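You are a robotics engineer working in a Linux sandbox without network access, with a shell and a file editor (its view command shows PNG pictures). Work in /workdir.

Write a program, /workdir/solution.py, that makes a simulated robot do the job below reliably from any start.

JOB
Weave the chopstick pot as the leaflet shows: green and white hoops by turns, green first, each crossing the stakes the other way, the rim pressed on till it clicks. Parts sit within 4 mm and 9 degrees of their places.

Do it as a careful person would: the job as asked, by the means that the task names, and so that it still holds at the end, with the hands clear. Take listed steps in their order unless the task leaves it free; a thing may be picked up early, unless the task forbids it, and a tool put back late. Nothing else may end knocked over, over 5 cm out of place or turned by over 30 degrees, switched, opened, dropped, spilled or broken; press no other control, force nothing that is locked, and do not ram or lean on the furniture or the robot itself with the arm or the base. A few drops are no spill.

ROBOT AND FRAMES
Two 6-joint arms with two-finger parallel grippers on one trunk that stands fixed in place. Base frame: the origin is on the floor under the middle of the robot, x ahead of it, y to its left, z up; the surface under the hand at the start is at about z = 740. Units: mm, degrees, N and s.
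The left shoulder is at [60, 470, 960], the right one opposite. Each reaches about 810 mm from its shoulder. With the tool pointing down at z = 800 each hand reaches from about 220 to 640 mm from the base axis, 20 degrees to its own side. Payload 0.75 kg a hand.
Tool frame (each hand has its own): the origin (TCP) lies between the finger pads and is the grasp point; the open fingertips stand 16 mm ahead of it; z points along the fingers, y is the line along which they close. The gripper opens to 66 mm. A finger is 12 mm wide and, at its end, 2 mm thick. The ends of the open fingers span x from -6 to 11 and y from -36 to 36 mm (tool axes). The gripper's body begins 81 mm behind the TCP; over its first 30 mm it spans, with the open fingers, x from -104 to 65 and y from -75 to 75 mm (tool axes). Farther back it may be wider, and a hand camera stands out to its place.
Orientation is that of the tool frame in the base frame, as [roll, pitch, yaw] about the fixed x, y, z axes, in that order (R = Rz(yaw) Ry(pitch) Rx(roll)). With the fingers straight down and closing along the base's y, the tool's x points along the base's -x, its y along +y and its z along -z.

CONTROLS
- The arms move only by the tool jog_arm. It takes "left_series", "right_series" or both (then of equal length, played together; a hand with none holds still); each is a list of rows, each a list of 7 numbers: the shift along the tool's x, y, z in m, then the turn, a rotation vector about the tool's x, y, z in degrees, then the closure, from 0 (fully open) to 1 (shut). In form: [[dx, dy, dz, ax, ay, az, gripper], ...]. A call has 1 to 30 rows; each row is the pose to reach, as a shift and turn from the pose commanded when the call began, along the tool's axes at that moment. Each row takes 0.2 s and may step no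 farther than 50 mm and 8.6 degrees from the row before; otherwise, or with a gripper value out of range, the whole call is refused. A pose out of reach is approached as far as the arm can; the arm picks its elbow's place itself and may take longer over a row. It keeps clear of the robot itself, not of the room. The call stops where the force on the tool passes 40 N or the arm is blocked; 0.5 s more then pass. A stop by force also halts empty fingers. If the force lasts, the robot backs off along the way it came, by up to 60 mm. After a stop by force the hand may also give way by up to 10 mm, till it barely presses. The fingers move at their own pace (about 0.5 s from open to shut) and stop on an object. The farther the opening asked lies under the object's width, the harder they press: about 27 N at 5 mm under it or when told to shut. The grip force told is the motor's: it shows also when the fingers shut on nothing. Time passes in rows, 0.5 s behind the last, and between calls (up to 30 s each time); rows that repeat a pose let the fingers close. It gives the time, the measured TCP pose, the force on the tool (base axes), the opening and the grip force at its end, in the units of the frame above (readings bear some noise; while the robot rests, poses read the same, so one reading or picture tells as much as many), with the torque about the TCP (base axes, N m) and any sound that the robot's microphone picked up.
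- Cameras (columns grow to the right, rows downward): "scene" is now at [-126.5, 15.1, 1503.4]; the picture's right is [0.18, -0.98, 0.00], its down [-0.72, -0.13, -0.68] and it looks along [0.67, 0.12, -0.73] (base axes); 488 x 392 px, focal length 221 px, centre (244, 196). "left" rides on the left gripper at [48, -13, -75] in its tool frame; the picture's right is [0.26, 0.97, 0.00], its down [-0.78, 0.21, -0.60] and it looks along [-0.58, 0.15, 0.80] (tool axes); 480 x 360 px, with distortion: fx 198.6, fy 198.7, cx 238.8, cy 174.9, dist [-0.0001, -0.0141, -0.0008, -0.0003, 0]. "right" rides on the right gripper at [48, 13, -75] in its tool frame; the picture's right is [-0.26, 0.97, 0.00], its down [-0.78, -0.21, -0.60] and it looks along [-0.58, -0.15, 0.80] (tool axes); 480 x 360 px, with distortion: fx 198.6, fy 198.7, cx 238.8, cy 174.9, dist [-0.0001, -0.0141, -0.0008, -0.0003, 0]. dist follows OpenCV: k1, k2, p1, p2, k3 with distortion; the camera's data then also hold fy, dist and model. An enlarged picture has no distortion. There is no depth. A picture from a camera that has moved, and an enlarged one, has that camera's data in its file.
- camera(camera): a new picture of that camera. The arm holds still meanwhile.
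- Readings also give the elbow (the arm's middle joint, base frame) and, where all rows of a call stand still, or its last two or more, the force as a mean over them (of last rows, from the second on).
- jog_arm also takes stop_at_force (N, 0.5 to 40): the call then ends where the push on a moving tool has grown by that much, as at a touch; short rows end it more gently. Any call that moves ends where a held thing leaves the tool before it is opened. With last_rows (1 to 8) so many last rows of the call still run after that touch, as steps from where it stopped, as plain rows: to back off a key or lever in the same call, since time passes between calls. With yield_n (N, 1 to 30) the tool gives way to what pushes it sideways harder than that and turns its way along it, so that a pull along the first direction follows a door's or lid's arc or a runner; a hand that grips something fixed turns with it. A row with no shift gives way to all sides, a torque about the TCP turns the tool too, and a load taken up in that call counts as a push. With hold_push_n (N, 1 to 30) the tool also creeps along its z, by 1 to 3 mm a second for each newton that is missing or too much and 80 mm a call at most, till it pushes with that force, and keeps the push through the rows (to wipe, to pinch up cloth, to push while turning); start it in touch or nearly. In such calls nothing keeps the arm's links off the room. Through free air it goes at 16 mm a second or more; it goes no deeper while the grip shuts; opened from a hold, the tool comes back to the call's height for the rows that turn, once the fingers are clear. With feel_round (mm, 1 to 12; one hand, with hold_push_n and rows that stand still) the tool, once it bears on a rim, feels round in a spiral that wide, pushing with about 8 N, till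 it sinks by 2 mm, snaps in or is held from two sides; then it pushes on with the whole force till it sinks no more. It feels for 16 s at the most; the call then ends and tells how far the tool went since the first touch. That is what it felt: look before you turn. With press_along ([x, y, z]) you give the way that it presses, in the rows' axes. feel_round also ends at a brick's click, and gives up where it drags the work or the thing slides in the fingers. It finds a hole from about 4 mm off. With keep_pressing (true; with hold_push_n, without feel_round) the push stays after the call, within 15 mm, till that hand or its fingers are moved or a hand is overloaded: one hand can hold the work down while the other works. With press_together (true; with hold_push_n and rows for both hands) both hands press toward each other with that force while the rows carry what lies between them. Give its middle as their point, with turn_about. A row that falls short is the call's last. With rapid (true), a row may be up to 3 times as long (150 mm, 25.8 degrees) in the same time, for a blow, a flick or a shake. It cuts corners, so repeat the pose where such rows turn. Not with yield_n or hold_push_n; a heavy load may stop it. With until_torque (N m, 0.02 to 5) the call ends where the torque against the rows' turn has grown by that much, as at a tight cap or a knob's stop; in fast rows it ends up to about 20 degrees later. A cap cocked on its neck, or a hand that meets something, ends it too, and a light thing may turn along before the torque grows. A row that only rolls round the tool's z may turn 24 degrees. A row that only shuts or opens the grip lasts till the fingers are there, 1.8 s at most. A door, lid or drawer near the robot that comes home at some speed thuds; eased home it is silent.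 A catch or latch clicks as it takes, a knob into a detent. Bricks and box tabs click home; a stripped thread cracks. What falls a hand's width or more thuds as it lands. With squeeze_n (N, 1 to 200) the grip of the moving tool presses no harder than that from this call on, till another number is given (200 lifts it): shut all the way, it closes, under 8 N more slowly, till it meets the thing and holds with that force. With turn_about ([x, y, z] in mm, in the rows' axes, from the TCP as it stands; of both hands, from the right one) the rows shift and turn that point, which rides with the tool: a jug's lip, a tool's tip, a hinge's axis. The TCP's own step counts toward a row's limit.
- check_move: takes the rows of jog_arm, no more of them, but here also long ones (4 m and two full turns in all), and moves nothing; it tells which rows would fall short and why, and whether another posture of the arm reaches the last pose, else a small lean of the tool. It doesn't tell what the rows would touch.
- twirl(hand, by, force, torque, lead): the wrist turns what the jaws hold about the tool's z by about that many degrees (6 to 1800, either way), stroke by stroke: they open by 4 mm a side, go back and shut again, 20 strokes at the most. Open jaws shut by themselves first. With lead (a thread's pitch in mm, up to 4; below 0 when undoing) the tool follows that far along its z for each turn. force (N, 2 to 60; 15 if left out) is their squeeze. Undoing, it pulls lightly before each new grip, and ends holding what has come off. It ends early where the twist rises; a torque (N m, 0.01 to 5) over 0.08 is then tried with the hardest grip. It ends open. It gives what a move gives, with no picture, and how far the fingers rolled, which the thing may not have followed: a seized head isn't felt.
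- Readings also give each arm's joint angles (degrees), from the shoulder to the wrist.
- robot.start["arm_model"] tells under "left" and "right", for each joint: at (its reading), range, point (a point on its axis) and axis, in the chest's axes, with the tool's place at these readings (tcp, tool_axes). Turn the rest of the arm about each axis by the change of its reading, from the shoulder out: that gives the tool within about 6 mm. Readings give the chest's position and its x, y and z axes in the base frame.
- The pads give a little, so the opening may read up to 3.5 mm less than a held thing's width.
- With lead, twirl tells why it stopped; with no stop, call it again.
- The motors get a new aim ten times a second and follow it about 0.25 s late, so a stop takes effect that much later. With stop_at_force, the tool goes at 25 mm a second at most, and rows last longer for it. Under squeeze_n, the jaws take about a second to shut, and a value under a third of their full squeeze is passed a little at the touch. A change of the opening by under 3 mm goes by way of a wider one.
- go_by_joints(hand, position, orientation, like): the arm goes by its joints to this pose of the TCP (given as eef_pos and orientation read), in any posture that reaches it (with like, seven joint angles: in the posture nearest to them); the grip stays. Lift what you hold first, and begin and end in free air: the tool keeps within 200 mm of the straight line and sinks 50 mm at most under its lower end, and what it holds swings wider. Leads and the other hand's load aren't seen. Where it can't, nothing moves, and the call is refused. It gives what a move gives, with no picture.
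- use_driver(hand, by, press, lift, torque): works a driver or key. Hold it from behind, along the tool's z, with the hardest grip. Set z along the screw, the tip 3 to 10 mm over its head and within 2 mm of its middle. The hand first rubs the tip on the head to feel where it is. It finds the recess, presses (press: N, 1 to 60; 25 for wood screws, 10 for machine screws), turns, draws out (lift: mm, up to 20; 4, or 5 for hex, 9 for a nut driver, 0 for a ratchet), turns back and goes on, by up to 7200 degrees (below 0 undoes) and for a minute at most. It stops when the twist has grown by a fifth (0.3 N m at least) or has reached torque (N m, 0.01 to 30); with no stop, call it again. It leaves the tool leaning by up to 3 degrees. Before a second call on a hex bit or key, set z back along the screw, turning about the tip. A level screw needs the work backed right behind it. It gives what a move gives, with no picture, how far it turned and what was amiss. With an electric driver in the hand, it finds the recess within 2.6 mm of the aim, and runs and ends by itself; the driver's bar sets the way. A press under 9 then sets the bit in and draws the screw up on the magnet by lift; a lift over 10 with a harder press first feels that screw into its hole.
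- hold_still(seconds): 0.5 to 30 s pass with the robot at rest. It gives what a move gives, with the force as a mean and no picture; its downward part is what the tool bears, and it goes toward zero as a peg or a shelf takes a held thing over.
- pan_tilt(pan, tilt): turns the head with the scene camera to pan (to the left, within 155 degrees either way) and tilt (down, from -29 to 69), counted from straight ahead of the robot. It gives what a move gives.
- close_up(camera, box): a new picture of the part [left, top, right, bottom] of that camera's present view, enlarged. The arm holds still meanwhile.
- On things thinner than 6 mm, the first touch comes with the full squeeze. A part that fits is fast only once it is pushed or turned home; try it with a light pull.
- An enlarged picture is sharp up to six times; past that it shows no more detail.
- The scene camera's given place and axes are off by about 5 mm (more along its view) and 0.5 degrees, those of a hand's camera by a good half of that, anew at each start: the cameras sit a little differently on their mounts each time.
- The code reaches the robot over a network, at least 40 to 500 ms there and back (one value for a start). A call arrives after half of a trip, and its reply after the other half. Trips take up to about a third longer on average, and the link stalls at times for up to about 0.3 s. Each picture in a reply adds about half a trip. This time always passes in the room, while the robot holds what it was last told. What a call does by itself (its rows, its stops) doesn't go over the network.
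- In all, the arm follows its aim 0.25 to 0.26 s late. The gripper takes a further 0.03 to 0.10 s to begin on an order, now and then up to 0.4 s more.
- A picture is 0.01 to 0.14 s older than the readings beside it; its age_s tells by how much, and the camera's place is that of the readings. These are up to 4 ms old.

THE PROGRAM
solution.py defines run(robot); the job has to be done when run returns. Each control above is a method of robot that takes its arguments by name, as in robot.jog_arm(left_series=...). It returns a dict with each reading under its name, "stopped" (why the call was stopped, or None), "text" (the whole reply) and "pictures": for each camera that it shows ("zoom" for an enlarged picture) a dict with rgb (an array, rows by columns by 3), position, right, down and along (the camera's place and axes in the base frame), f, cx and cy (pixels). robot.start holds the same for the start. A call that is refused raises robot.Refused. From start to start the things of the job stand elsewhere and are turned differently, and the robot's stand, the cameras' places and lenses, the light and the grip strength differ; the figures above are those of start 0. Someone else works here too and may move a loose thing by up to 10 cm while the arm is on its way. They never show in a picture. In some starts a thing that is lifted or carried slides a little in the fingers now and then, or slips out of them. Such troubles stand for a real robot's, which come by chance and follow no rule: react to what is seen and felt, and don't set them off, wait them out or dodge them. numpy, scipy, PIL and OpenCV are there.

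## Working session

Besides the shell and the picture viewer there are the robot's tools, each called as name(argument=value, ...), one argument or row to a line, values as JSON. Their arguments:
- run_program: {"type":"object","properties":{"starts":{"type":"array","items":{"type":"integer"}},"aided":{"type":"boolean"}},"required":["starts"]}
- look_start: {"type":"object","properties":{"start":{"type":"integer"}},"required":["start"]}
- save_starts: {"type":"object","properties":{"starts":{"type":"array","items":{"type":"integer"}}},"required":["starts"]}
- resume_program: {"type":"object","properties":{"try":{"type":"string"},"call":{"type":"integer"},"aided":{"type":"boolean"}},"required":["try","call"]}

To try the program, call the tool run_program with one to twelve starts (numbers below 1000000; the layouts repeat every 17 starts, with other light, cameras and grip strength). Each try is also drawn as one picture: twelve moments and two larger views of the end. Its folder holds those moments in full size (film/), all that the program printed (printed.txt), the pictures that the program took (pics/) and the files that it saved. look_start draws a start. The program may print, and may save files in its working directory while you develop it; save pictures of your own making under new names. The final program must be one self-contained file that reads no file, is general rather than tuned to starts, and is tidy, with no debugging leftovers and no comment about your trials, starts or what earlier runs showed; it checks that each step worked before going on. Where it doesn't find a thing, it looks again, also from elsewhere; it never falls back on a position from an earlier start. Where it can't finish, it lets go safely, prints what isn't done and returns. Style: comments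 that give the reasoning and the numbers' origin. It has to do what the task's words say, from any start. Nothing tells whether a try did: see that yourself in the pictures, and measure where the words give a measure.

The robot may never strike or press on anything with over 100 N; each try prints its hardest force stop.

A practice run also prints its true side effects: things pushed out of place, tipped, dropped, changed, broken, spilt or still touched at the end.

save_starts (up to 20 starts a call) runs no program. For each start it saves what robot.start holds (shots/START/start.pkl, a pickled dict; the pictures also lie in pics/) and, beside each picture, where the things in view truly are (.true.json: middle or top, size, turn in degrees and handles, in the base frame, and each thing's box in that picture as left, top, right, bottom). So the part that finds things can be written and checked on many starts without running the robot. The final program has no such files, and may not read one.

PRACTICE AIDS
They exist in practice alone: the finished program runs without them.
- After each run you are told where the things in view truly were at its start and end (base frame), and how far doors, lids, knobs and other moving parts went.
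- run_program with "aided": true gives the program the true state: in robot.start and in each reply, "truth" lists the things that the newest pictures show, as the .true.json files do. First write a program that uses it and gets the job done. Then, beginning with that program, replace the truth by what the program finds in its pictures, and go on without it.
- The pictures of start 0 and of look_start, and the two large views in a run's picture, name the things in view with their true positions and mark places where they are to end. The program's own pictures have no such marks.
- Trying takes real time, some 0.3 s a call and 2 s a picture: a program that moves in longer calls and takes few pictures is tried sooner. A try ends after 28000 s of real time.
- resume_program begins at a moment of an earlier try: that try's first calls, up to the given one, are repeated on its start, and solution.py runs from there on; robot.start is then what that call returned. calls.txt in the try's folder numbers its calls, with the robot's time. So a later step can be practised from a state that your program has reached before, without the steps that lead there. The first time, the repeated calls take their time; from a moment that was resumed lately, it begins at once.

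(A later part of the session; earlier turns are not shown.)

```bash
cd /workdir; ls; ls src dev runs; wc -l src/* dev/*; cat src/a_geom.py src/b_view.py
```

```text
dev
pics
runs
shots
solution.py
src
start0
dev:
arm1.py
bundle.py
dbg.py
e1.py
e2.py
e3.py
e4.py
e5.py
e6.py
e7.py
e8.py
e9.py
fingers.py
layouts.py
lib0.py
montage.py
rec.py
show.py
vis0.py

runs:
002_start1
003_start0
004_start0
005_start0
006_start3
007_start3
007_start8
008_start14
008_start3
008_start8
009_start3
010_start3
011_start3
012_start11
012_start13
012_start15
012_start4
012_start5
012_start9
013_start5
013_start8
014_start8

src:
a_geom.py
b_view.py
c_arm.py
d_parts.py
  115 src/a_geom.py
  222 src/b_view.py
  289 src/c_arm.py
  175 src/d_parts.py
   89 dev/arm1.py
   20 dev/bundle.py
   14 dev/dbg.py
   39 dev/e1.py
   21 dev/e2.py
   29 dev/e3.py
   44 dev/e4.py
   22 dev/e5.py
   16 dev/e6.py
  102 dev/e7.py
   20 dev/e8.py
   73 dev/e9.py
   58 dev/fingers.py
   27 dev/layouts.py
   72 dev/lib0.py
   15 dev/montage.py
   12 dev/rec.py
    7 dev/show.py
   94 dev/vis0.py
 1575 total
import copy
import itertools
from collections import namedtuple

import cv2
import numpy as np
from scipy.spatial.transform import Rotation


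class Trouble(Exception):
    """A check failed: the step has to be tried anew."""


# ---------------------------------------------------------------- geometry
# Units are mm and degrees. A pose is a 4 x 4 matrix.

def rot(v):
    return cv2.Rodrigues(np.radians(np.array(v, float)))[0]


def rotvec(R):
    return Rotation.from_matrix(R).as_rotvec(degrees=True)


def pose(p=(0, 0, 0), R=np.eye(3)):
    T = np.eye(4)
    T[:3, :3], T[:3, 3] = R, p
    return T


def spin(angle):
    return pose(R=rot([0, 0, angle]))


def inv(T):
    return pose(-T[:3, :3].T @ T[:3, 3], T[:3, :3].T)


def app(T, points):
    return np.asarray(points, float) @ T[:3, :3].T + T[:3, 3]


def bump(T, x):
    """T shifted by x[:3] and turned by x[3:] along its own axes."""
    return T @ pose(x[:3], rot(x[3:6]))


def six(T):
    return np.r_[T[:3, 3], rotvec(T[:3, :3])]


def raised(T, dz):
    return pose([0, 0, dz]) @ T


def norm(v):
    return np.linalg.norm(v, axis=-1)


def unit(v):
    return v / (norm(v)[..., None] + 1e-9)


def heading(v):
    return np.degrees(np.arctan2(v[1], v[0]))


def way(angle):
    return rot([0, 0, angle])[:, 0]


def wrap(angle, period=360):
    return (angle + period / 2) % period - period / 2


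def level(xy, z, yaw=0):
    return pose([xy[0], xy[1], z]) @ spin(yaw)


def down(yaw, lean=0):
    """Fingers down with the tool's x toward yaw, then leant toward its x."""
    return rot([0, 0, yaw]) @ np.diag([1., -1, -1]) @ rot([0, lean, 0])


def upright(T):
    return level(T[:2, 3], T[2, 3], heading(T[:3, 0]))


def tilt(T):
    return np.degrees(np.arccos(np.clip(T[2, 2], -1, 1)))


def apart(A, B):
    """Distance between two poses as seen from above."""
    return norm(A[:2, 3] - B[:2, 3])


def off_line(points, a, b):
    """Distance of points from the segment between a and b."""
    t = np.clip((points - a) @ (b - a) / ((b - a) @ (b - a) + 1e-9), 0, 1)
    return norm(points - a - t[..., None] * (b - a))


def nudges(*ranges):
    """All small poses from (half range, step) for each of x, y, z and the turns about them."""
    ranges = [r or (0, 1) for r in ranges + (None,) * (6 - len(ranges))]
    steps = [np.arange(-(half // step), half // step + 1) * step for half, step in ranges]
    return np.array([bump(np.eye(4), x) for x in itertools.product(*steps)])


def slope_of(function, x):
    value = function(x)
    return value, np.stack([(function(x + d) - value) / .001 for d in .001 * np.eye(len(x))], 1)


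# ---------------------------------------------------------------- shapes

class Shape:
    """A solid lofted through rings of corners, each anticlockwise from above.

    The rings run up its outside; a hollow solid goes on down its inside.
    """

    def __init__(self, rings, hollow=False, spacing=3.):
        self.corners = np.vstack(rings)
        index = np.arange(len(self.corners)).reshape(len(rings), -1)
        pairs = list(zip(index, np.roll(index, -1, 0)))
        faces = [[a[i - 1], a[i], b[i], b[i - 1]]
                 for a, b in (pairs if hollow else pairs[:-1]) for i in range(len(a))]
        self.faces = np.array(faces if hollow else faces + [index[0][::-1], index[-1]])
        quads = self.corners[self.faces]
        self.middles = quads.mean(1)
        self.normals = np.cross(quads[:, 2] - quads[:, 0], quads[:, 3] - quads[:, 1])
        owner = {(f[i - 1], f[i]): k for k, f in enumerate(self.faces) for i in range(4)}
        marks, sides = [], []
        for (i, j), k in owner.items():
            a, b = self.corners[i], self.corners[j]
            marks.append(line(a, b, max(1, round(norm(b - a) / spacing))))
            sides += [(k, owner[j, i])] * len(marks[-1])
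        self.marks, self.sides = np.vstack(marks), np.array(sides)

    def outline(self, T, view):
        """Marks along the silhouette, running so that the solid is on their left."""
        facing = ((app(inv(T), view.place) - self.middles) * self.normals).sum(1) > 0
        return self.marks[facing[self.sides[:, 0]] & ~facing[self.sides[:, 1]]]


def line(a, b, count):
    """Marks (place and direction) spread along an edge."""
    a, b = np.array(a, float), np.array(b, float)
    t = (np.arange(count)[:, None] + .5) / count
    return np.c_[a + (b - a) * t, np.tile(unit(b - a), (count, 1))]


def loop(corners, spacing):
    return np.vstack([line(a, b, max(1, round(norm(b - a) / spacing)))
                      for a, b in zip(np.roll(corners, 1, 0), corners)])


def moved(T, marks):
    return np.c_[app(T, marks[:, :3]), marks[:, 3:] @ T[:3, :3].T]


def circle(radius, z, count=48):
    return np.array([radius * way(a) + [0, 0, z] for a in np.arange(count) * 360 / count])


def box(x, y, z):
    return np.array([[x, -y, z], [x, y, z], [-x, y, z], [-x, -y, z]], float)


def hoop_ring(offset, z, outer=41.5, inner=34.5, long=8.5, short=7.5):
    """A hoop's 16 corners: flats outside and inside the stakes by turns, joined by slants."""
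    flats = [(outer, long, 0), (inner, short, 45)]
    mid = np.array([rot([0, 0, 90 * k + turn]) @ [r, side * half, z]
                    for k in range(4) for r, half, turn in flats for side in (-1, 1)])
    out = np.cross(unit(mid - np.roll(mid, 1, 0)), [0, 0, 1])
    mitre = out + np.roll(out, -1, 0)
    return mid + offset * mitre / (mitre * out).sum(1)[:, None]


# ---------------------------------------------------------------- pictures

class View:
    """A picture without distortion, and the pose of its camera."""

    def __init__(self, picture):
        self.rgb = picture['rgb']
        self.f, self.centre = picture['f'], np.array([picture['cx'], picture['cy']]) - .5
        u, _, v = np.linalg.svd(np.c_[picture['right'], picture['down'], picture['along']])
        self.pose = pose(picture['position'], u @ v)
        # In logarithms, light and colour cast only add a constant; 12 tames the dark grain.
        self.log = np.log(cv2.GaussianBlur(self.rgb.astype(np.float32), (0, 0), .8) + 12)
        self.hidden = np.zeros(self.rgb.shape[:2], np.uint8)

    @property
    def place(self):
        return self.pose[:3, 3]

    def pixel(self, points):
        c = (np.asarray(points, float) - self.place) @ self.pose[:3, :3]
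        return self.centre + self.f * c[..., :2] / np.maximum(c[..., 2:], 1)

    def at(self, image, uv):
        grid = np.clip(uv, -9, 9999).astype(np.float32).reshape(len(uv), -1, 2)
        values = cv2.remap(image, grid, None, cv2.INTER_LINEAR, borderMode=cv2.BORDER_REPLICATE)
        return values.reshape(uv.shape[:-1] + image.shape[2:])

    def shows(self, uv):
        inside = (uv > 2).all(-1) & (uv < np.array(self.hidden.shape[::-1]) - 3).all(-1)
        return inside & (self.at(self.hidden, uv) == 0)

    def across(self, marks):
        """The marks' pixels and the directions to their left."""
        uv = self.pixel(marks[:, :3])
        along = unit(self.pixel(marks[:, :3] + .1 * marks[:, 3:]) - uv)
        return uv, np.c_[along[:, 1], -along[:, 0]]

    def edges(self, marks, reach, tone):
        """For each mark the best edge within reach pixels: its pixel, normal and weight.

        Only edges count at which the tone (weights of log red, green, blue) rises to the left.
        """
        uv, normal = self.across(marks)
        steps = np.arange(-reach - 1, reach + 1.01, .5)
        probes = uv[:, None] + normal[:, None] * steps[:, None]
        profile = sum(self.at(self.log, probes + normal[:, None, ::-1] * [side, -side])
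                      for side in (-1.5, 0, 1.5)) / 3
        slope = (profile[:, 2:] - profile[:, :-2]) @ tone
        before, here, after = slope[:, :-2], slope[:, 1:-1], slope[:, 2:]
        steps = steps[2:-2]
        # A slope of .02 a pixel is the grain's, one of .1 is a clear edge.
        clear = np.minimum(here / .1, 1) * ((here >= after) & (here > before) & (here > .02))
        best = np.arange(len(uv)), (clear * np.exp(-1.4 * (steps / reach) ** 2)).argmax(1)
        bend = np.minimum(before[best] - 2 * here[best] + after[best], -1e-6)
        offset = steps[best[1]] + np.clip(.25 * (before[best] - after[best]) / bend, -.5, .5)
        return uv + normal * offset[:, None], normal, clear[best] * self.shows(uv)

    def contrast(self, marks, poses, tone, width):
        """For each pose, how much the tone rises across the marks, over width mm a side."""
        image = self.log @ np.float32(tone)
        middle = moved(poses[len(poses) // 2], marks)
        normal = self.across(middle)[1] * np.maximum(width * self.f / norm(middle[:, :3] - self.place), 1.5)[:, None]
        uv = self.pixel(np.einsum('kij,nj->kni', poses[:, :3, :3], marks[:, :3]) + poses[:, None, :3, 3])
        rise = self.at(image, uv + normal) - self.at(image, uv - normal)
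        return (np.clip(rise, -.4, .4) * self.shows(uv)).sum(1)

    def behind(self, solids):
        """The same picture, with what lies behind the hulls of these point sets left out."""
        view = copy.copy(self)
        view.hidden = self.hidden.copy()
        for points in solids:
            hull = cv2.convexHull(np.clip(self.pixel(points), -9999, 9999).astype(np.int32))
            cv2.fillConvexPoly(view.hidden, hull, 1)
            cv2.polylines(view.hidden, [hull], True, 1, 7)
        return view

    def search(self, thing, middle, half, cell=2.5):
        """Rough (score, pose) of such things on the table within half of middle, best first.

        The picture is laid flat at the thing's height. Each of its spokes asks that the tone
        stands out at a first point against the others, and that those are bare table.
        """
        pad, count = int(abs(thing.spokes).max() / cell) + 1, int(half / cell)
        steps = np.arange(-count - pad, count + pad + .9, .5) * cell
        uv = self.pixel(np.stack(np.broadcast_arrays(
            middle[0] + steps[:, None], middle[1] + steps, thing.top), -1))
        flat, seen = self.at(self.log, uv), self.shows(uv)[::2, ::2]
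        tone = flat @ np.float32(thing.tone)
        size = 2 * round(2 * thing.slack / cell) + 1
        on = cv2.dilate(tone, cv2.getStructuringElement(cv2.MORPH_ELLIPSE, (size, size)))[::2, ::2]
        # The table's sheen lifts its log green by up to .3; the leaflet's paper lies .7 above.
        bright = flat[..., 1] > np.percentile(self.log[self.hidden == 0, 1], 30) + .5
        off = (tone + bright)[::2, ::2]
        scores = []
        for yaw in thing.headings:
            total = 0
            for spoke in np.rint(thing.spokes @ rot([0, 0, yaw])[:2, :2].T / cell).astype(int) + pad:
                first, *others = [np.s_[i:i + 2 * count + 1, j:j + 2 * count + 1] for i, j in spoke]
                rise = (on[first] - np.max([off[part] for part in others], 0)) / thing.rise
                total += np.tanh(4 * rise - 1.3) * (seen[first] & seen[others[0]])
            scores.append(cv2.blur(np.float32(total) / len(thing.spokes), (3, 3)))
        score, turn = np.max(scores, 0), np.argmax(scores, 0)
        found = []
        while score.max() > .3:
            i, j = np.unravel_index(score.argmax(), score.shape)
            xy = middle[:2] + (np.array([i, j]) - count) * cell
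            found.append((score[i, j], level(xy, thing.top, thing.headings[turn[i, j]])))
            cv2.circle(score, (int(j), int(i)), int(60 / cell), 0, -1)
        return found


# A model is a list of (view, marks_of, tone); marks_of(pose, view) gives marks in its frame.
Sighting = namedtuple('Sighting', 'pose share doubt')


def scan(model, starts, shifts, width):
    """Of all starts, each with all shifts, the pose whose outline has the most contrast."""
    tried = []
    for T in starts:
        values = sum(view.contrast(marks_of(T, view), T @ shifts, tone, width) for view, marks_of, tone in model)
        tried.append((values.max(), T @ shifts[values.argmax()]))
    return max(tried, key=lambda pair: pair[0])[1]


def fit(model, start, spread, reaches=(6, 5, 4, 3, 2, 2, 1.5)):
    """Lays a model onto the edges in pictures, the search narrowing through reaches (pixels).

    spread tells how far it may shift and turn from start along its own axes. Gives the pose,
    the share of the marks in view that lie on an edge, and the pose's covariance.
    """
    x = np.zeros(6)
    prior = np.diag(1 / np.array(spread, float) ** 2)
    for reach in reaches:
        T = bump(start, x)
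        views, marks = [part[0] for part in model], [marks_of(T, view) for view, marks_of, _ in model]
        found = [view.edges(moved(T, m), reach, tone) for (view, _, tone), m in zip(model, marks)]
        clear = np.concatenate([weight for _, _, weight in found])

        def gaps(x):
            T = bump(start, x)
            return np.concatenate([((view.pixel(app(T, m[:, :3])) - uv) * normal).sum(1)
                                   for view, m, (uv, normal, _) in zip(views, marks, found)])

        gap, slopes = slope_of(gaps, x)
        step = np.zeros(6)
        for _ in range(4):
            weight = clear / (1 + ((gap + slopes @ step) / (.25 * reach)) ** 2)
            known = slopes.T @ (slopes * weight[:, None])
            step = -np.linalg.solve(known + prior, slopes.T @ (weight * gap) + prior @ x)
        x = x + step
    hits = ((clear > 0) & (abs(gap + slopes @ step) < 1.2)).sum()
    shown = sum(view.shows(view.pixel(app(T, m[:, :3]))).sum() for view, m in zip(views, marks))
    # Neighbouring marks err alike, so they count half; the .001 keeps a ring's turn finite.
    return Sighting(bump(start, x), hits / max(shown, 30), np.linalg.inv(known / 2 + .001 * np.eye(6)))
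```

```bash
cd /workdir; cat src/c_arm.py
```

```text
# ---------------------------------------------------------------- arms

# Links, from robot.start["arm_model"]: shoulder to elbow, elbow to wrist, wrist to TCP.
UPPER, FORE, HAND = 305.9, 300., 199.8
# The middle of the fingertips. This and the finger's shape are from the hand cameras' pictures.
TIP = np.array([3., 0, 16])
# A finger: corners (x, y from its pad outward, z) of the wedge and of the knuckle behind it.
FINGER = [np.array([[x, y, z] for xs, ys, z in part for x in xs for y in ys], float) for part in (
    [((-3, 9), (-.5, 4), 17), ((-25, 19), (-.5, 25), -34)],
    [((-40, 19), (0, 25), -34), ((-45, 28), (5, 27), -43), ((-45, 28), (5, 30), -62)])]
# The edges of its outline: the back, the end and the lower side.
FINGER_EDGES = np.vstack([line([7.9, 3.3, 16], [13.7, 15.1, -12], 14), line([-1.65, .35, 16], [7.9, .35, 16], 12),
                          line([-11.6, 3, -12], [-1.65, .35, 16], 14)])
# Height of the TCP on its way: the fingertips and a held ring clear the stakes by 30 mm.
CRUISE = 955


class Arm:
    """One arm with its camera, made to go where it is told to within a millimetre.

    Joints are counted as waist, shoulder, elbow, roll, wrist and spin. Two things stand
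    between a command and the tool. Friction leaves each joint behind its aim by an amount
    that depends on the way it last moved (lag); the aims are led by that much. And the
    readings are off by some degrees (errors); pictures of level things show by how much.
    """

    def __init__(self, robot, name):
        self.robot, self.name = robot, name
        self.side = 1 if name == 'left' else -1
        self.shoulder = np.array([60, 470 * self.side, 960.])
        self.read(robot.start)
        self.aim, self.closure = self.forward(self.q), 0.
        first = View(robot.start['pictures'][name])
        self.lens = first.f, first.centre
        self.mount = self.told_mount = inv(self.aim) @ first.pose
        # Reading minus aim after moving up (first row) and down; refined with every move.
        self.lag = np.array([[-.15, -.65, -.35, -.15, -.15, -.3], [.15, 1.6, .5, .15, .15, .3]])
        # Six joint errors, six of the camera's mount, and x, y, yaw of the thing in view.
        self.errors = np.zeros(15)
        self.doubt = np.diag(np.array([1.5, 1.5, 1.5, 3, 3, 3, .4, .4, .6, .3, .3, .3, 0, 0, 0]) ** 2)
        self.base = self.errors, self.doubt

    # ---- kinematics

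    def forward(self, q):
        upper = rot([0, 0, q[0]]) @ rot([0, q[1], 0])
        fore = upper @ rot([0, q[2], 0])
        tool = fore @ rot([0, 0, q[3]]) @ rot([0, q[4], 0]) @ rot([0, 0, q[5]])
        return pose(self.shoulder + UPPER * upper[:, 2] + FORE * fore[:, 2] + HAND * tool[:, 2], tool)

    def wrist(self, T):
        return T[:3, 3] - HAND * T[:3, 2] - self.shoulder

    def backward(self, T):
        """Joints for a pose; one out of reach gives the stretched arm."""
        w = self.wrist(T)
        d = np.clip(norm(w), 50, UPPER + FORE - .01)
        shoulder = np.degrees(np.arctan2(norm(w[:2]), w[2])
                              - np.arccos((UPPER ** 2 + d * d - FORE ** 2) / (2 * UPPER * d)))
        elbow = np.degrees(np.arccos((d * d - UPPER ** 2 - FORE ** 2) / (2 * UPPER * FORE)))
        rest = (rot([0, 0, heading(w)]) @ rot([0, shoulder + elbow, 0])).T @ T[:3, :3]
        return np.r_[heading(w), shoulder, elbow, Rotation.from_matrix(rest).as_euler('ZYZ', degrees=True)]

    def joints(self, T):
        return self.backward(T) - self.errors[:6]

    @property
    def tool(self):
        return self.forward(self.q + self.errors[:6])

    def reaches(self, T, spare=10):
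        """Whether a pose is within reach, with a bend left in the elbow and room in the joints."""
        q, w = self.joints(T), self.wrist(T)
        return (norm(w[:2]) > 150 and norm(w) < UPPER + FORE - spare
                and q[1] < 86 and abs(q[3]) < 80 and 12 < q[4] < 120 and abs(q[5]) < 160)

    def within(self, T):
        """The pose, drawn toward the shoulder as far as it takes to be in reach."""
        w = self.wrist(T)
        over = norm(w[:2]) - np.sqrt((UPPER + FORE - 10) ** 2 - w[2] ** 2)
        return pose(max(over, 0) * way(heading(-w))) @ T

    def distance(self, T):
        return norm(T[:2, 3] - self.shoulder[:2])

    def bearing(self, T):
        """Direction from a place toward the shoulder: the tool's yaw with no spin."""
        return heading(self.shoulder[:2] - T[:2, 3])

    # ---- seeing

    def camera(self, q, errors):
        return bump(self.forward(q + errors[:6]), errors[6:12]) @ self.mount

    def vantage(self, T, distance, turn=0, lean=5):
        """The steepest pose from which the camera sees a place in front of the fingers."""
        sight = self.mount[:3, 3] + distance * unit(np.array([-.22, 0, 1]))
        turned = [down(self.bearing(T), a) @ rot([0, 0, turn]) for a in range(lean, -50, -5)]
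        poses = [pose(T[:3, 3] - R @ sight, R) for R in turned]
        return next((X for X in poses if self.reaches(X, 15) and X[2, 3] > CRUISE - 20),
                    self.within(poses[len(poses) // 2]))

    def look(self, points, fingers=False):
        """The closest enlargement that shows these points; the fingers are left out of it."""
        f, centre = self.lens
        c = app(inv(self.camera(self.q, self.errors)), np.reshape(points, (-1, 3)))
        size = np.array([480, 360])
        uv = np.clip(centre + f * c[:, :2] / np.maximum(c[:, 2:], 1), 0, size)
        half = size * np.clip((np.ptp(uv, axis=0) / size).max(), 1 / 6, .99) / 2
        middle = np.clip((uv.min(0) + uv.max(0)) / 2, half, size - half)
        reply = self.robot.close_up(camera=self.name, box=np.r_[middle - half, middle + half].tolist())
        view = View(reply['pictures']['zoom'])
        view.q = self.q = self.backward(view.pose @ inv(self.told_mount))
        view.pose, view.tool = self.camera(self.q, self.errors), self.tool
        return view if fingers else view.behind(app(view.tool, (part + [0, self.opening / 2, 0]) * [1, side, 1])
                                                for side in (-1, 1) for part in FINGER)

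    def find_mount(self):
        """The camera sits some millimetres off its told place; the fingers show by how much."""
        one = FINGER_EDGES + [0, self.opening / 2, 0, 0, 0, 0]
        marks = np.vstack([one, one * [1, -1, 1, -1, 1, -1]])
        view = self.look(app(self.tool, marks[:, :3] * [1.5, 1.2, 1]), fingers=True)
        model = [(view, lambda T, view: marks, np.array([0, -1., 0]))]
        rough = scan(model, [view.tool @ pose([0, 0, z]) for z in range(-8, 9, 2)], nudges((9, .8), (9, .8)), .6)
        seen = fit(model, rough, (4, 4, 4, .05, .05, .1))
        rec('mount', view, T=seen.pose, m=marks); log('mount', self.name, six(inv(view.tool) @ seen.pose), seen.share)  #D
        if seen.share > .7:
            self.mount = inv(seen.pose) @ view.tool @ self.mount
        return seen.share > .7

    def calibrate(self, view, seen, height, again=False):
        """Refines the errors (Kalman filter) from a level thing of known height.

        The errors change a little with posture, so each new thing starts from the base ones;
        again tells that it is the thing last seen, and hasn't moved. Returns its new pose.
        """
        relative = inv(view.pose) @ seen.pose
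        if not again:
            self.errors = self.base[0].copy()
            T = self.camera(view.q, self.errors) @ relative
            self.errors[12:] = *T[:2, 3], heading(T[:3, 0])
            self.doubt = np.pad(self.base[1][:12, :12], (0, 3)) + np.diag([.2] * 6 + [0] * 6 + [300, 300, 100]) ** 2

        def gaps(x):
            return six(inv(level(x[12:], height, x[14])) @ self.camera(view.q, x) @ relative)

        # What constant errors leave unexplained between near postures: .4 mm and .15 degrees.
        x, noise = self.errors, seen.doubt + np.diag([.4, .4, .4, .15, .15, .15]) ** 2
        for _ in range(2):
            gap, slopes = slope_of(gaps, x)
            gain = self.doubt @ slopes.T @ np.linalg.inv(slopes @ self.doubt @ slopes.T + noise)
            x = self.errors - gain @ (gap + slopes @ (self.errors - x))
        self.errors, self.doubt = x, self.doubt - gain @ slopes @ self.doubt
        view.pose, view.tool = self.camera(view.q, x), self.forward(view.q + x[:6])
        return view.pose @ relative

    # ---- moving

    def read(self, reply):
        R = Rotation.from_euler('xyz', reply[self.name + '_orientation'], degrees=True).as_matrix()
        self.q = self.backward(pose(reply[self.name + '_eef_pos'], R))
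        self.force = np.array(reply[self.name + '_contact_force'])
        self.opening = reply[self.name + '_gripper_width']
        self.reply = reply

    def send(self, aims):
        """Plays joint aims as rows of jog_arm. Returns whether it ran to the end."""
        poses, last = [], self.backward(self.aim)
        for q in aims:
            step = six(inv(self.forward(last)) @ self.forward(q))
            count = int(max(norm(step[:3]) / 46, norm(step[3:]) / 8)) + 1
            poses += [self.forward(last + (q - last) * (i + 1) / count) for i in range(count)]
            last = q
        for i in range(0, len(poses), 30):
            rows = [[*(six(inv(self.aim) @ T) * ([.001] * 3 + [1] * 3)).tolist(), self.closure]
                    for T in poses[i:i + 30]]
            self.read(self.robot.jog_arm(**{self.name + '_series': rows}))
            self.aim = poses[i:i + 30][-1]
            note(self)  #D
            if self.reply['stopped']:
                self.aim = self.forward(self.q - self.lag.mean(0))
                return False
        return True

    def follow(self, path, free=True):
        """Goes through joint readings, leading each joint by its lag.

        In free air it learns the lag, and a stop is a trouble.
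        """
        path = np.array([self.q, *path])
        sense = np.sign(np.diff(path, axis=0)) * (np.ptp(path, axis=0) > .03)
        lead = sense * (self.lag[1] - self.lag[0]) / 2 - self.lag.mean(0)
        done = self.send([path[0] + lead[0], *(path[1:] + lead), path[-1] + lead[-1]])
        if free:
            if not done:
                raise Trouble(f'the {self.name} arm was stopped: {self.reply["stopped"]}')
            miss = np.clip(self.q - path[-1], -1, 1)
            self.lag += miss * np.where(sense[-1] > 0, [[.4], [.2]], [[.2], [.4]]) * abs(sense[-1])

    def between(self, A, B, step):
        """Joint readings along the straight way from A to B, easing in and out."""
        first, last = self.joints(A), self.joints(B)
        count = int(1.3 * max(norm(B[:3, 3] - A[:3, 3]) / step, norm(last - first) / 7)) + 1
        path = []
        for t in np.arange(1, count + 1) / count:
            t = .5 * t + .25 - .25 * np.cos(np.pi * t)
            z = unit(A[:3, 2] * (1 - t) + B[:3, 2] * t)
            x = unit(np.cross([0, 1, 0], z))
            wrist = self.shoulder + self.wrist(A) * (1 - t) + self.wrist(B) * t
            q = self.joints(pose(wrist + HAND * z, np.c_[x, np.cross(z, x), z]))
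            path.append(np.r_[q[:5], first[5] * (1 - t) + last[5] * t])
        return path

    def move(self, *poses, step=35, free=True):
        poses = [self.tool, *poses]
        self.follow([q for A, B in zip(poses, poses[1:]) for q in self.between(A, B, step)], free)

    def lane(self, T, height=CRUISE):
        """The way from a pose up to a height."""
        rise = height - T[2, 3]
        return [self.within(raised(T, rise * t)) for t in (.4, 1) if rise > 5]

    def travel(self, T, height=CRUISE):
        """Up, across and down, so that nothing on the table is in the way."""
        self.move(*self.lane(self.tool, height), *self.lane(T, height)[::-1], T)

    def park(self):
        self.travel(pose([330, 470 * self.side, 1020], down(180)))

    def trim(self, T, point=TIP, near=1.5, high=1.5, tries=6):
        """Brings a point (tool frame) to where pose T has it: within near across, high in height.

        Every joint that moves adds its own scatter, so the last millimetres are left to the
        waist and the wrist, and to the shoulder and the spin only if they must. Returns whether
        it was there to begin with.
        """
        def miss(q):
            now = self.forward(q + self.errors[:6])
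            return np.r_[app(now, point) - app(T, point), rotvec(now[:3, :3] @ T[:3, :3].T)]

        for count in range(tries):
            gap, slopes = slope_of(miss, self.q)
            log('      trim', gap)  #D
            if norm(gap[:2]) < near and abs(gap[2]) < high and norm(gap[3:5]) < 1.1 and abs(gap[5]) < .8:
                return count == 0
            if norm(gap[3:5]) > 1 or norm(gap[:3]) > 6:
                self.move(T, step=15)
                continue
            rows, joints = [0, 1], [0, 4]
            for row, joint, wrong in ((2, 1, abs(gap[2]) > high), (5, 5, abs(gap[5]) > .6)):
                rows, joints = rows + [row] * int(wrong), joints + [joint] * int(wrong)
            change = np.zeros(6)
            change[joints] = -np.linalg.solve(slopes[np.ix_(rows, joints)], gap[rows])
            change[abs(change) * norm(slopes[:3].T) < near / 2 * (np.arange(6) < 5)] = 0
            self.follow([self.q + change])
        return False

    def swing(self, point, depth):
        """Shift of a point (base frame) as the shoulder alone lowers it by depth, and the angle."""
        arm = point - self.shoulder
        reach = norm(arm[:2])
        return depth * np.r_[arm[:2] * arm[2] / reach ** 2, -1], np.degrees(depth / reach)

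    def sink(self, point, depth):
        """Lowers a point (tool frame) by the shoulder alone, which strays least from its way."""
        angle = self.swing(app(self.tool, point), depth)[1]
        steps = np.linspace(0, angle, int(depth / 3) + 2)[1:]
        self.follow([self.q + [0, a, 0, 0, 0, 0] for a in steps], free=False)

    def load(self, force):
        """How far the joints' aims must lead for the fingertips to press down with a force.

        Shoulder and elbow give by 1 degree for 5.6 N m. A lower aim for the tool would push sideways too.
        """
        lever = slope_of(lambda q: app(self.forward(q), TIP), self.q)[1][2] * 180 / np.pi / 1000
        return -force * lever / 5.6 * [0, 1, 1, 0, 0, 0]

    def press(self, force):
        self.follow([self.q + self.load(force) * t for t in (.3, .6, 1, 1.001, 1.002)], free=False)

    def set_jaws(self, opening):
        """The opening that the jaws take during the next move."""
        self.closure = float(np.clip(1 - opening / 66, 0, 1))

    def grip(self, opening):
        self.set_jaws(opening)
        self.send([self.q - self.lag.mean(0)] * 4)
```

```bash
cd /workdir; cat src/d_parts.py; cat dev/rec.py dev/dbg.py dev/show.py
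```

```text
# ---------------------------------------------------------------- the parts
# Sizes were measured in close pictures of the parts.

TABLE = 740
DECK = 160          # x of the front edge of the robot's own deck, from check_move
HOOP_HEIGHT = 14.3
STAKE_LENGTH = 151
# A stake, from its blunt lower end: thin along x, and pointed over its top 8 mm.
STAKE = Shape([box(1.25, 5.5, 0), box(1.25, 5.5, STAKE_LENGTH - 8), box(.4, 2, STAKE_LENGTH)], spacing=1)
# Bamboo is yellower than the foot and the table, whatever the shade.
BAMBOO = np.array([-1, 2.2, -1])


def stake_marks(T, view, low, high):
    marks = STAKE.outline(T, view)
    return marks[(marks[:, 2] >= low) & (marks[:, 2] <= high)]


def rays(*radii):
    return np.stack([circle(r, 0, 20)[:, :2] for r in radii], 1)


class Thing:
    """Something on the table; its pose is that of the middle of its top.

    top: the height of that. period: the turn after which it looks the same. tone and rise:
    how, and by how much, it stands out from the red-brown table. For spokes, slack and
    headings, see View.search.
    """
    slack, headings = 3, (0,)

    def __init__(self, T=None):
        self.pose = T

    def model(self, view, T=None):
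        """What to fit; given a rough pose, without what is hidden there."""
        return [(view, self.shape.outline, self.tone)]

    def turns(self):
        return np.arange(-self.period / 2, self.period / 2, 4)

    def measure(self, view, T, turns=(-4, 0, 4)):
        """Its sighting, from a pose that is right to within 7 mm."""
        T = scan(self.model(view), [T @ spin(a) for a in turns], nudges((7, 1.4), (7, 1.4)), 1)
        return fit(self.model(view, T), T, (10, 10, 10, 4, 4, 5))

    def find(self, view, near, half):
        """Sightings of such things within half of a place, the nearest first."""
        found = [self.measure(view, T, self.turns()) for _, T in view.search(self, near[:3, 3], half)[:5]]
        return sorted(filter(self.sure, found), key=lambda seen: apart(seen.pose, near))

    def sure(self, seen):
        """True outlines are found to two thirds or more, those of look-alikes to a half at most."""
        return seen.share > .6 and abs(seen.pose[2, 3] - self.top) < 25 and tilt(seen.pose) < 12

    def solid(self):
        """Points on it for the hand to keep clear of."""
        return app(self.pose, circle(self.radius, 0, 24))

    def room(self, points):
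        """Distance from its edge, as seen from above."""
        return norm(points - self.pose[:2, 3]) - self.radius

    def around(self, margin):
        return app(self.pose, circle(self.radius + margin, 0, 12))


class Hoop(Thing):
    """Its x points at a flat that runs outside a stake."""
    top, radius, period, wall, height = TABLE + HOOP_HEIGHT, 43, 90, 1.4, HOOP_HEIGHT
    shape = Shape([hoop_ring(.69, -height), hoop_ring(.69, 0), hoop_ring(-.69, 0), hoop_ring(-.69, -height)], True)
    spokes, slack = rays(39, 57, 21), 6
    # Where to grip it, with x along the wall: the slants lie between stakes, the flats don't.
    holds = [spin(90 * k) @ level((35.6, 13.8 * s), 0, 138 * s) for k in range(4) for s in (-1, 1)]
    other_holds = [spin(90 * k) @ level((41.5, 0), 0, 90) for k in range(4)]


class Green(Hoop):
    name, tone, rise = 'green hoop', np.array([-1, .6, 0]), .5


class White(Hoop):
    name, tone, rise = 'white hoop', np.array([0, 0, 1.]), .55


class Rim(Thing):
    """A ring with a funnelled groove underneath, which takes the stakes at any turn."""
    name, tone, rise = 'rim', np.array([0, 1., -1]), 1
    top, radius, period, wall, height = TABLE + 14, 44.25, 1, 12.5, 14
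    shape = Shape([circle(r, z) for r, z in ((44.25, -14), (44.25, -2), (42.25, 0),
                                              (33.75, 0), (31.75, -2), (31.75, -14))], True, 9)
    spokes = rays(38, 58, 19)
    holds, other_holds = [spin(a) @ level((38, 0), 0, 90) for a in range(0, 360, 20)], []


class Holder(Thing):
    """A block with eight slots for stakes, some of them filled."""

    def __init__(self, filled):
        super().__init__()
        self.filled = set(filled)

    def seat(self, k):
        """Where a stake stands in slot k."""
        return self.slots[k] @ pose([0, 0, -self.depth])

    def outline(self, T, view):
        return np.vstack([self.edge] + [moved(self.slots[k], self.mouth) for k in range(8) if k not in self.filled])

    def cover(self):
        """Solids that stand on it and hide a part of it."""
        return [app(self.slots[k], np.vstack([box(1.25, 5.5, 0), box(1.25 + self.sway, 5.5, STAKE_LENGTH - self.depth)]))
                for k in self.filled]

    def model(self, view, T=None):
        return [(view if T is None else view.behind(app(T, c) for c in self.cover()), self.outline, self.tone)]

    def solid(self):
        columns = [app(self.seat(k), box(1.25 + self.sway, 5.5, z))
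                   for k in self.filled for z in np.linspace(self.depth, STAKE_LENGTH, 12)]
        return app(self.pose, np.vstack([self.edge[:, :3]] + columns))


class Rack(Holder):
    """Its slots are wide, so the tops of its stakes sway by 3 mm along the row."""
    name, tone, rise = 'rack', np.array([0, 1, -.5]), .3
    top, period, depth, sway = TABLE + 30, 180, 24, 3.5
    slots = [pose([28 * k - 98, 0, 0]) for k in range(8)]
    edge = np.vstack([loop(box(115, 22.1, 0), 4)])
    mouth = loop(box(1.85, 6.4, 0)[::-1], 3)
    spokes = np.array([[[x, 12 * s], [x, 38 * s]] for x in range(-105, 106, 30) for s in (-1, 1)]
                      + [[[108 * s, y], [132 * s, y]] for s in (-1, 1) for y in (-12, -4, 4, 12)])
    slack, headings = 4, range(0, 180, 5)

    def turns(self):
        return -3, 0, 3

    def room(self, points):
        return off_line(points, *app(self.pose, [[-100, 0, 0], [100, 0, 0]])[:, :2]) - 25

    def around(self, margin):
        return app(self.pose, box(115 + margin, 22 + margin, 0))


class Pot(Holder):
    """The foot, and what has been built on it."""
    name, tone, rise = 'foot', np.array([.5, .5, 0]), .45
    top, radius, period, depth, sway = TABLE + 26, 50, 45, 22, .5
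    tips = STAKE_LENGTH - depth
    slots = [spin(45 * k) @ pose([38, 0, 0]) for k in range(8)]
    # The bevel round its top, and each slot's mouth and throat.
    edge = np.vstack([loop(circle(50, -2, 96), 9), loop(circle(48, 0, 96), 9)])
    mouth = np.vstack([loop(box(2.37, 6.75, 0)[::-1], 2), loop(box(1.37, 5.75, -1.2)[::-1], 2)])
    spokes = np.vstack([rays(44, 66), rays(20, 66)])

    def __init__(self):
        super().__init__(())
        self.hoops = []

    def place(self, n):
        """Where hoop n ends; each is turned by one stake against the one below."""
        return level((0, 0), HOOP_HEIGHT * (n + 1), 45 * n)

    def cover(self):
        rings = [app(self.place(n), Hoop.shape.corners) for n in range(len(self.hoops))]
        return super().cover() + ([np.vstack(rings)] if rings else [])

    def tops(self, T, view):
        return np.vstack([moved(self.seat(k), stake_marks(T @ self.seat(k), view, STAKE_LENGTH - 13, STAKE_LENGTH))
                          for k in self.filled])

    def model(self, view, T=None):
        return super().model(view, T) + [(view, self.tops, BAMBOO)] * bool(self.filled)


REC=[]
def rec(tag,v=None,**k):
    d=dict(tag=tag,**k)
    if v is not None: d.update(rgb=v.rgb,f=v.f,centre=v.centre,pose=v.pose,q=v.q,tool=v.tool,hidden=np.packbits(v.hidden))
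    REC.append(d)
def ball(c,r): return np.array(c)+r*np.array([[1,0,0],[-1,0,0],[0,1,0],[0,-1,0],[.7,.7,0],[-.7,.7,0],[.7,-.7,0],[-.7,-.7,0]])
def run(robot):
    try: job(robot)
    finally: pickle.dump(REC,open('rec.pkl','wb'))
_LOG=open('log.txt','w')
def log(*a):
    print(*a,file=_LOG,flush=True)
import time, json, pickle
np.set_printoptions(precision=2, suppress=True, linewidth=200)
def draw(v,marks,k=2,col=(0,255,255),im=None):
    if im is None: im=cv2.resize(v.rgb,None,fx=k,fy=k,interpolation=cv2.INTER_CUBIC)
    if len(marks)==0: return im
    uv=v.pixel(marks[:,:3])
    for u,ok in zip(uv,v.shows(uv)):
        if np.isfinite(u).all() and abs(u).max()<5000: cv2.circle(im,tuple(int(a) for a in ((u+.5)*k-.5)*16),14,col if ok else (255,0,255),-1,cv2.LINE_AA,4)
    return im
def save(im,f='/tmp/m.png'): cv2.imwrite(f,np.ascontiguousarray(im[...,::-1]))
def tile(ims,cols):
    ims=list(ims); h=max(i.shape[0] for i in ims); w=max(i.shape[1] for i in ims)
    ims=[np.pad(i,((0,h-i.shape[0]),(0,w-i.shape[1]),(0,0))) for i in ims]; ims+=[ims[0]*0]*(-len(ims)%cols)
    return np.vstack([np.hstack(ims[i:i+cols]) for i in range(0,len(ims),cols)])
import sys
for f in ('a_geom','b_view','c_arm','d_parts'): exec(open(f'/workdir/src/{f}.py').read())
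exec(open('/workdir/dev/dbg.py').read())
def mk(d):
    R=d['pose'][:3,:3]; v=View(dict(rgb=d['rgb'],f=d['f'],cx=d['centre'][0]+.5,cy=d['centre'][1]+.5,position=d['pose'][:3,3],right=R[:,0],down=R[:,1],along=R[:,2]))
    v.hidden=np.unpackbits(d['hidden'])[:v.hidden.size].reshape(v.hidden.shape).copy(); v.q=d.get('q'); v.tool=d.get('tool'); return v
def label(im,t): cv2.putText(im,str(t),(4,16),0,.55,(255,255,0),1,cv2.LINE_AA); return im
```

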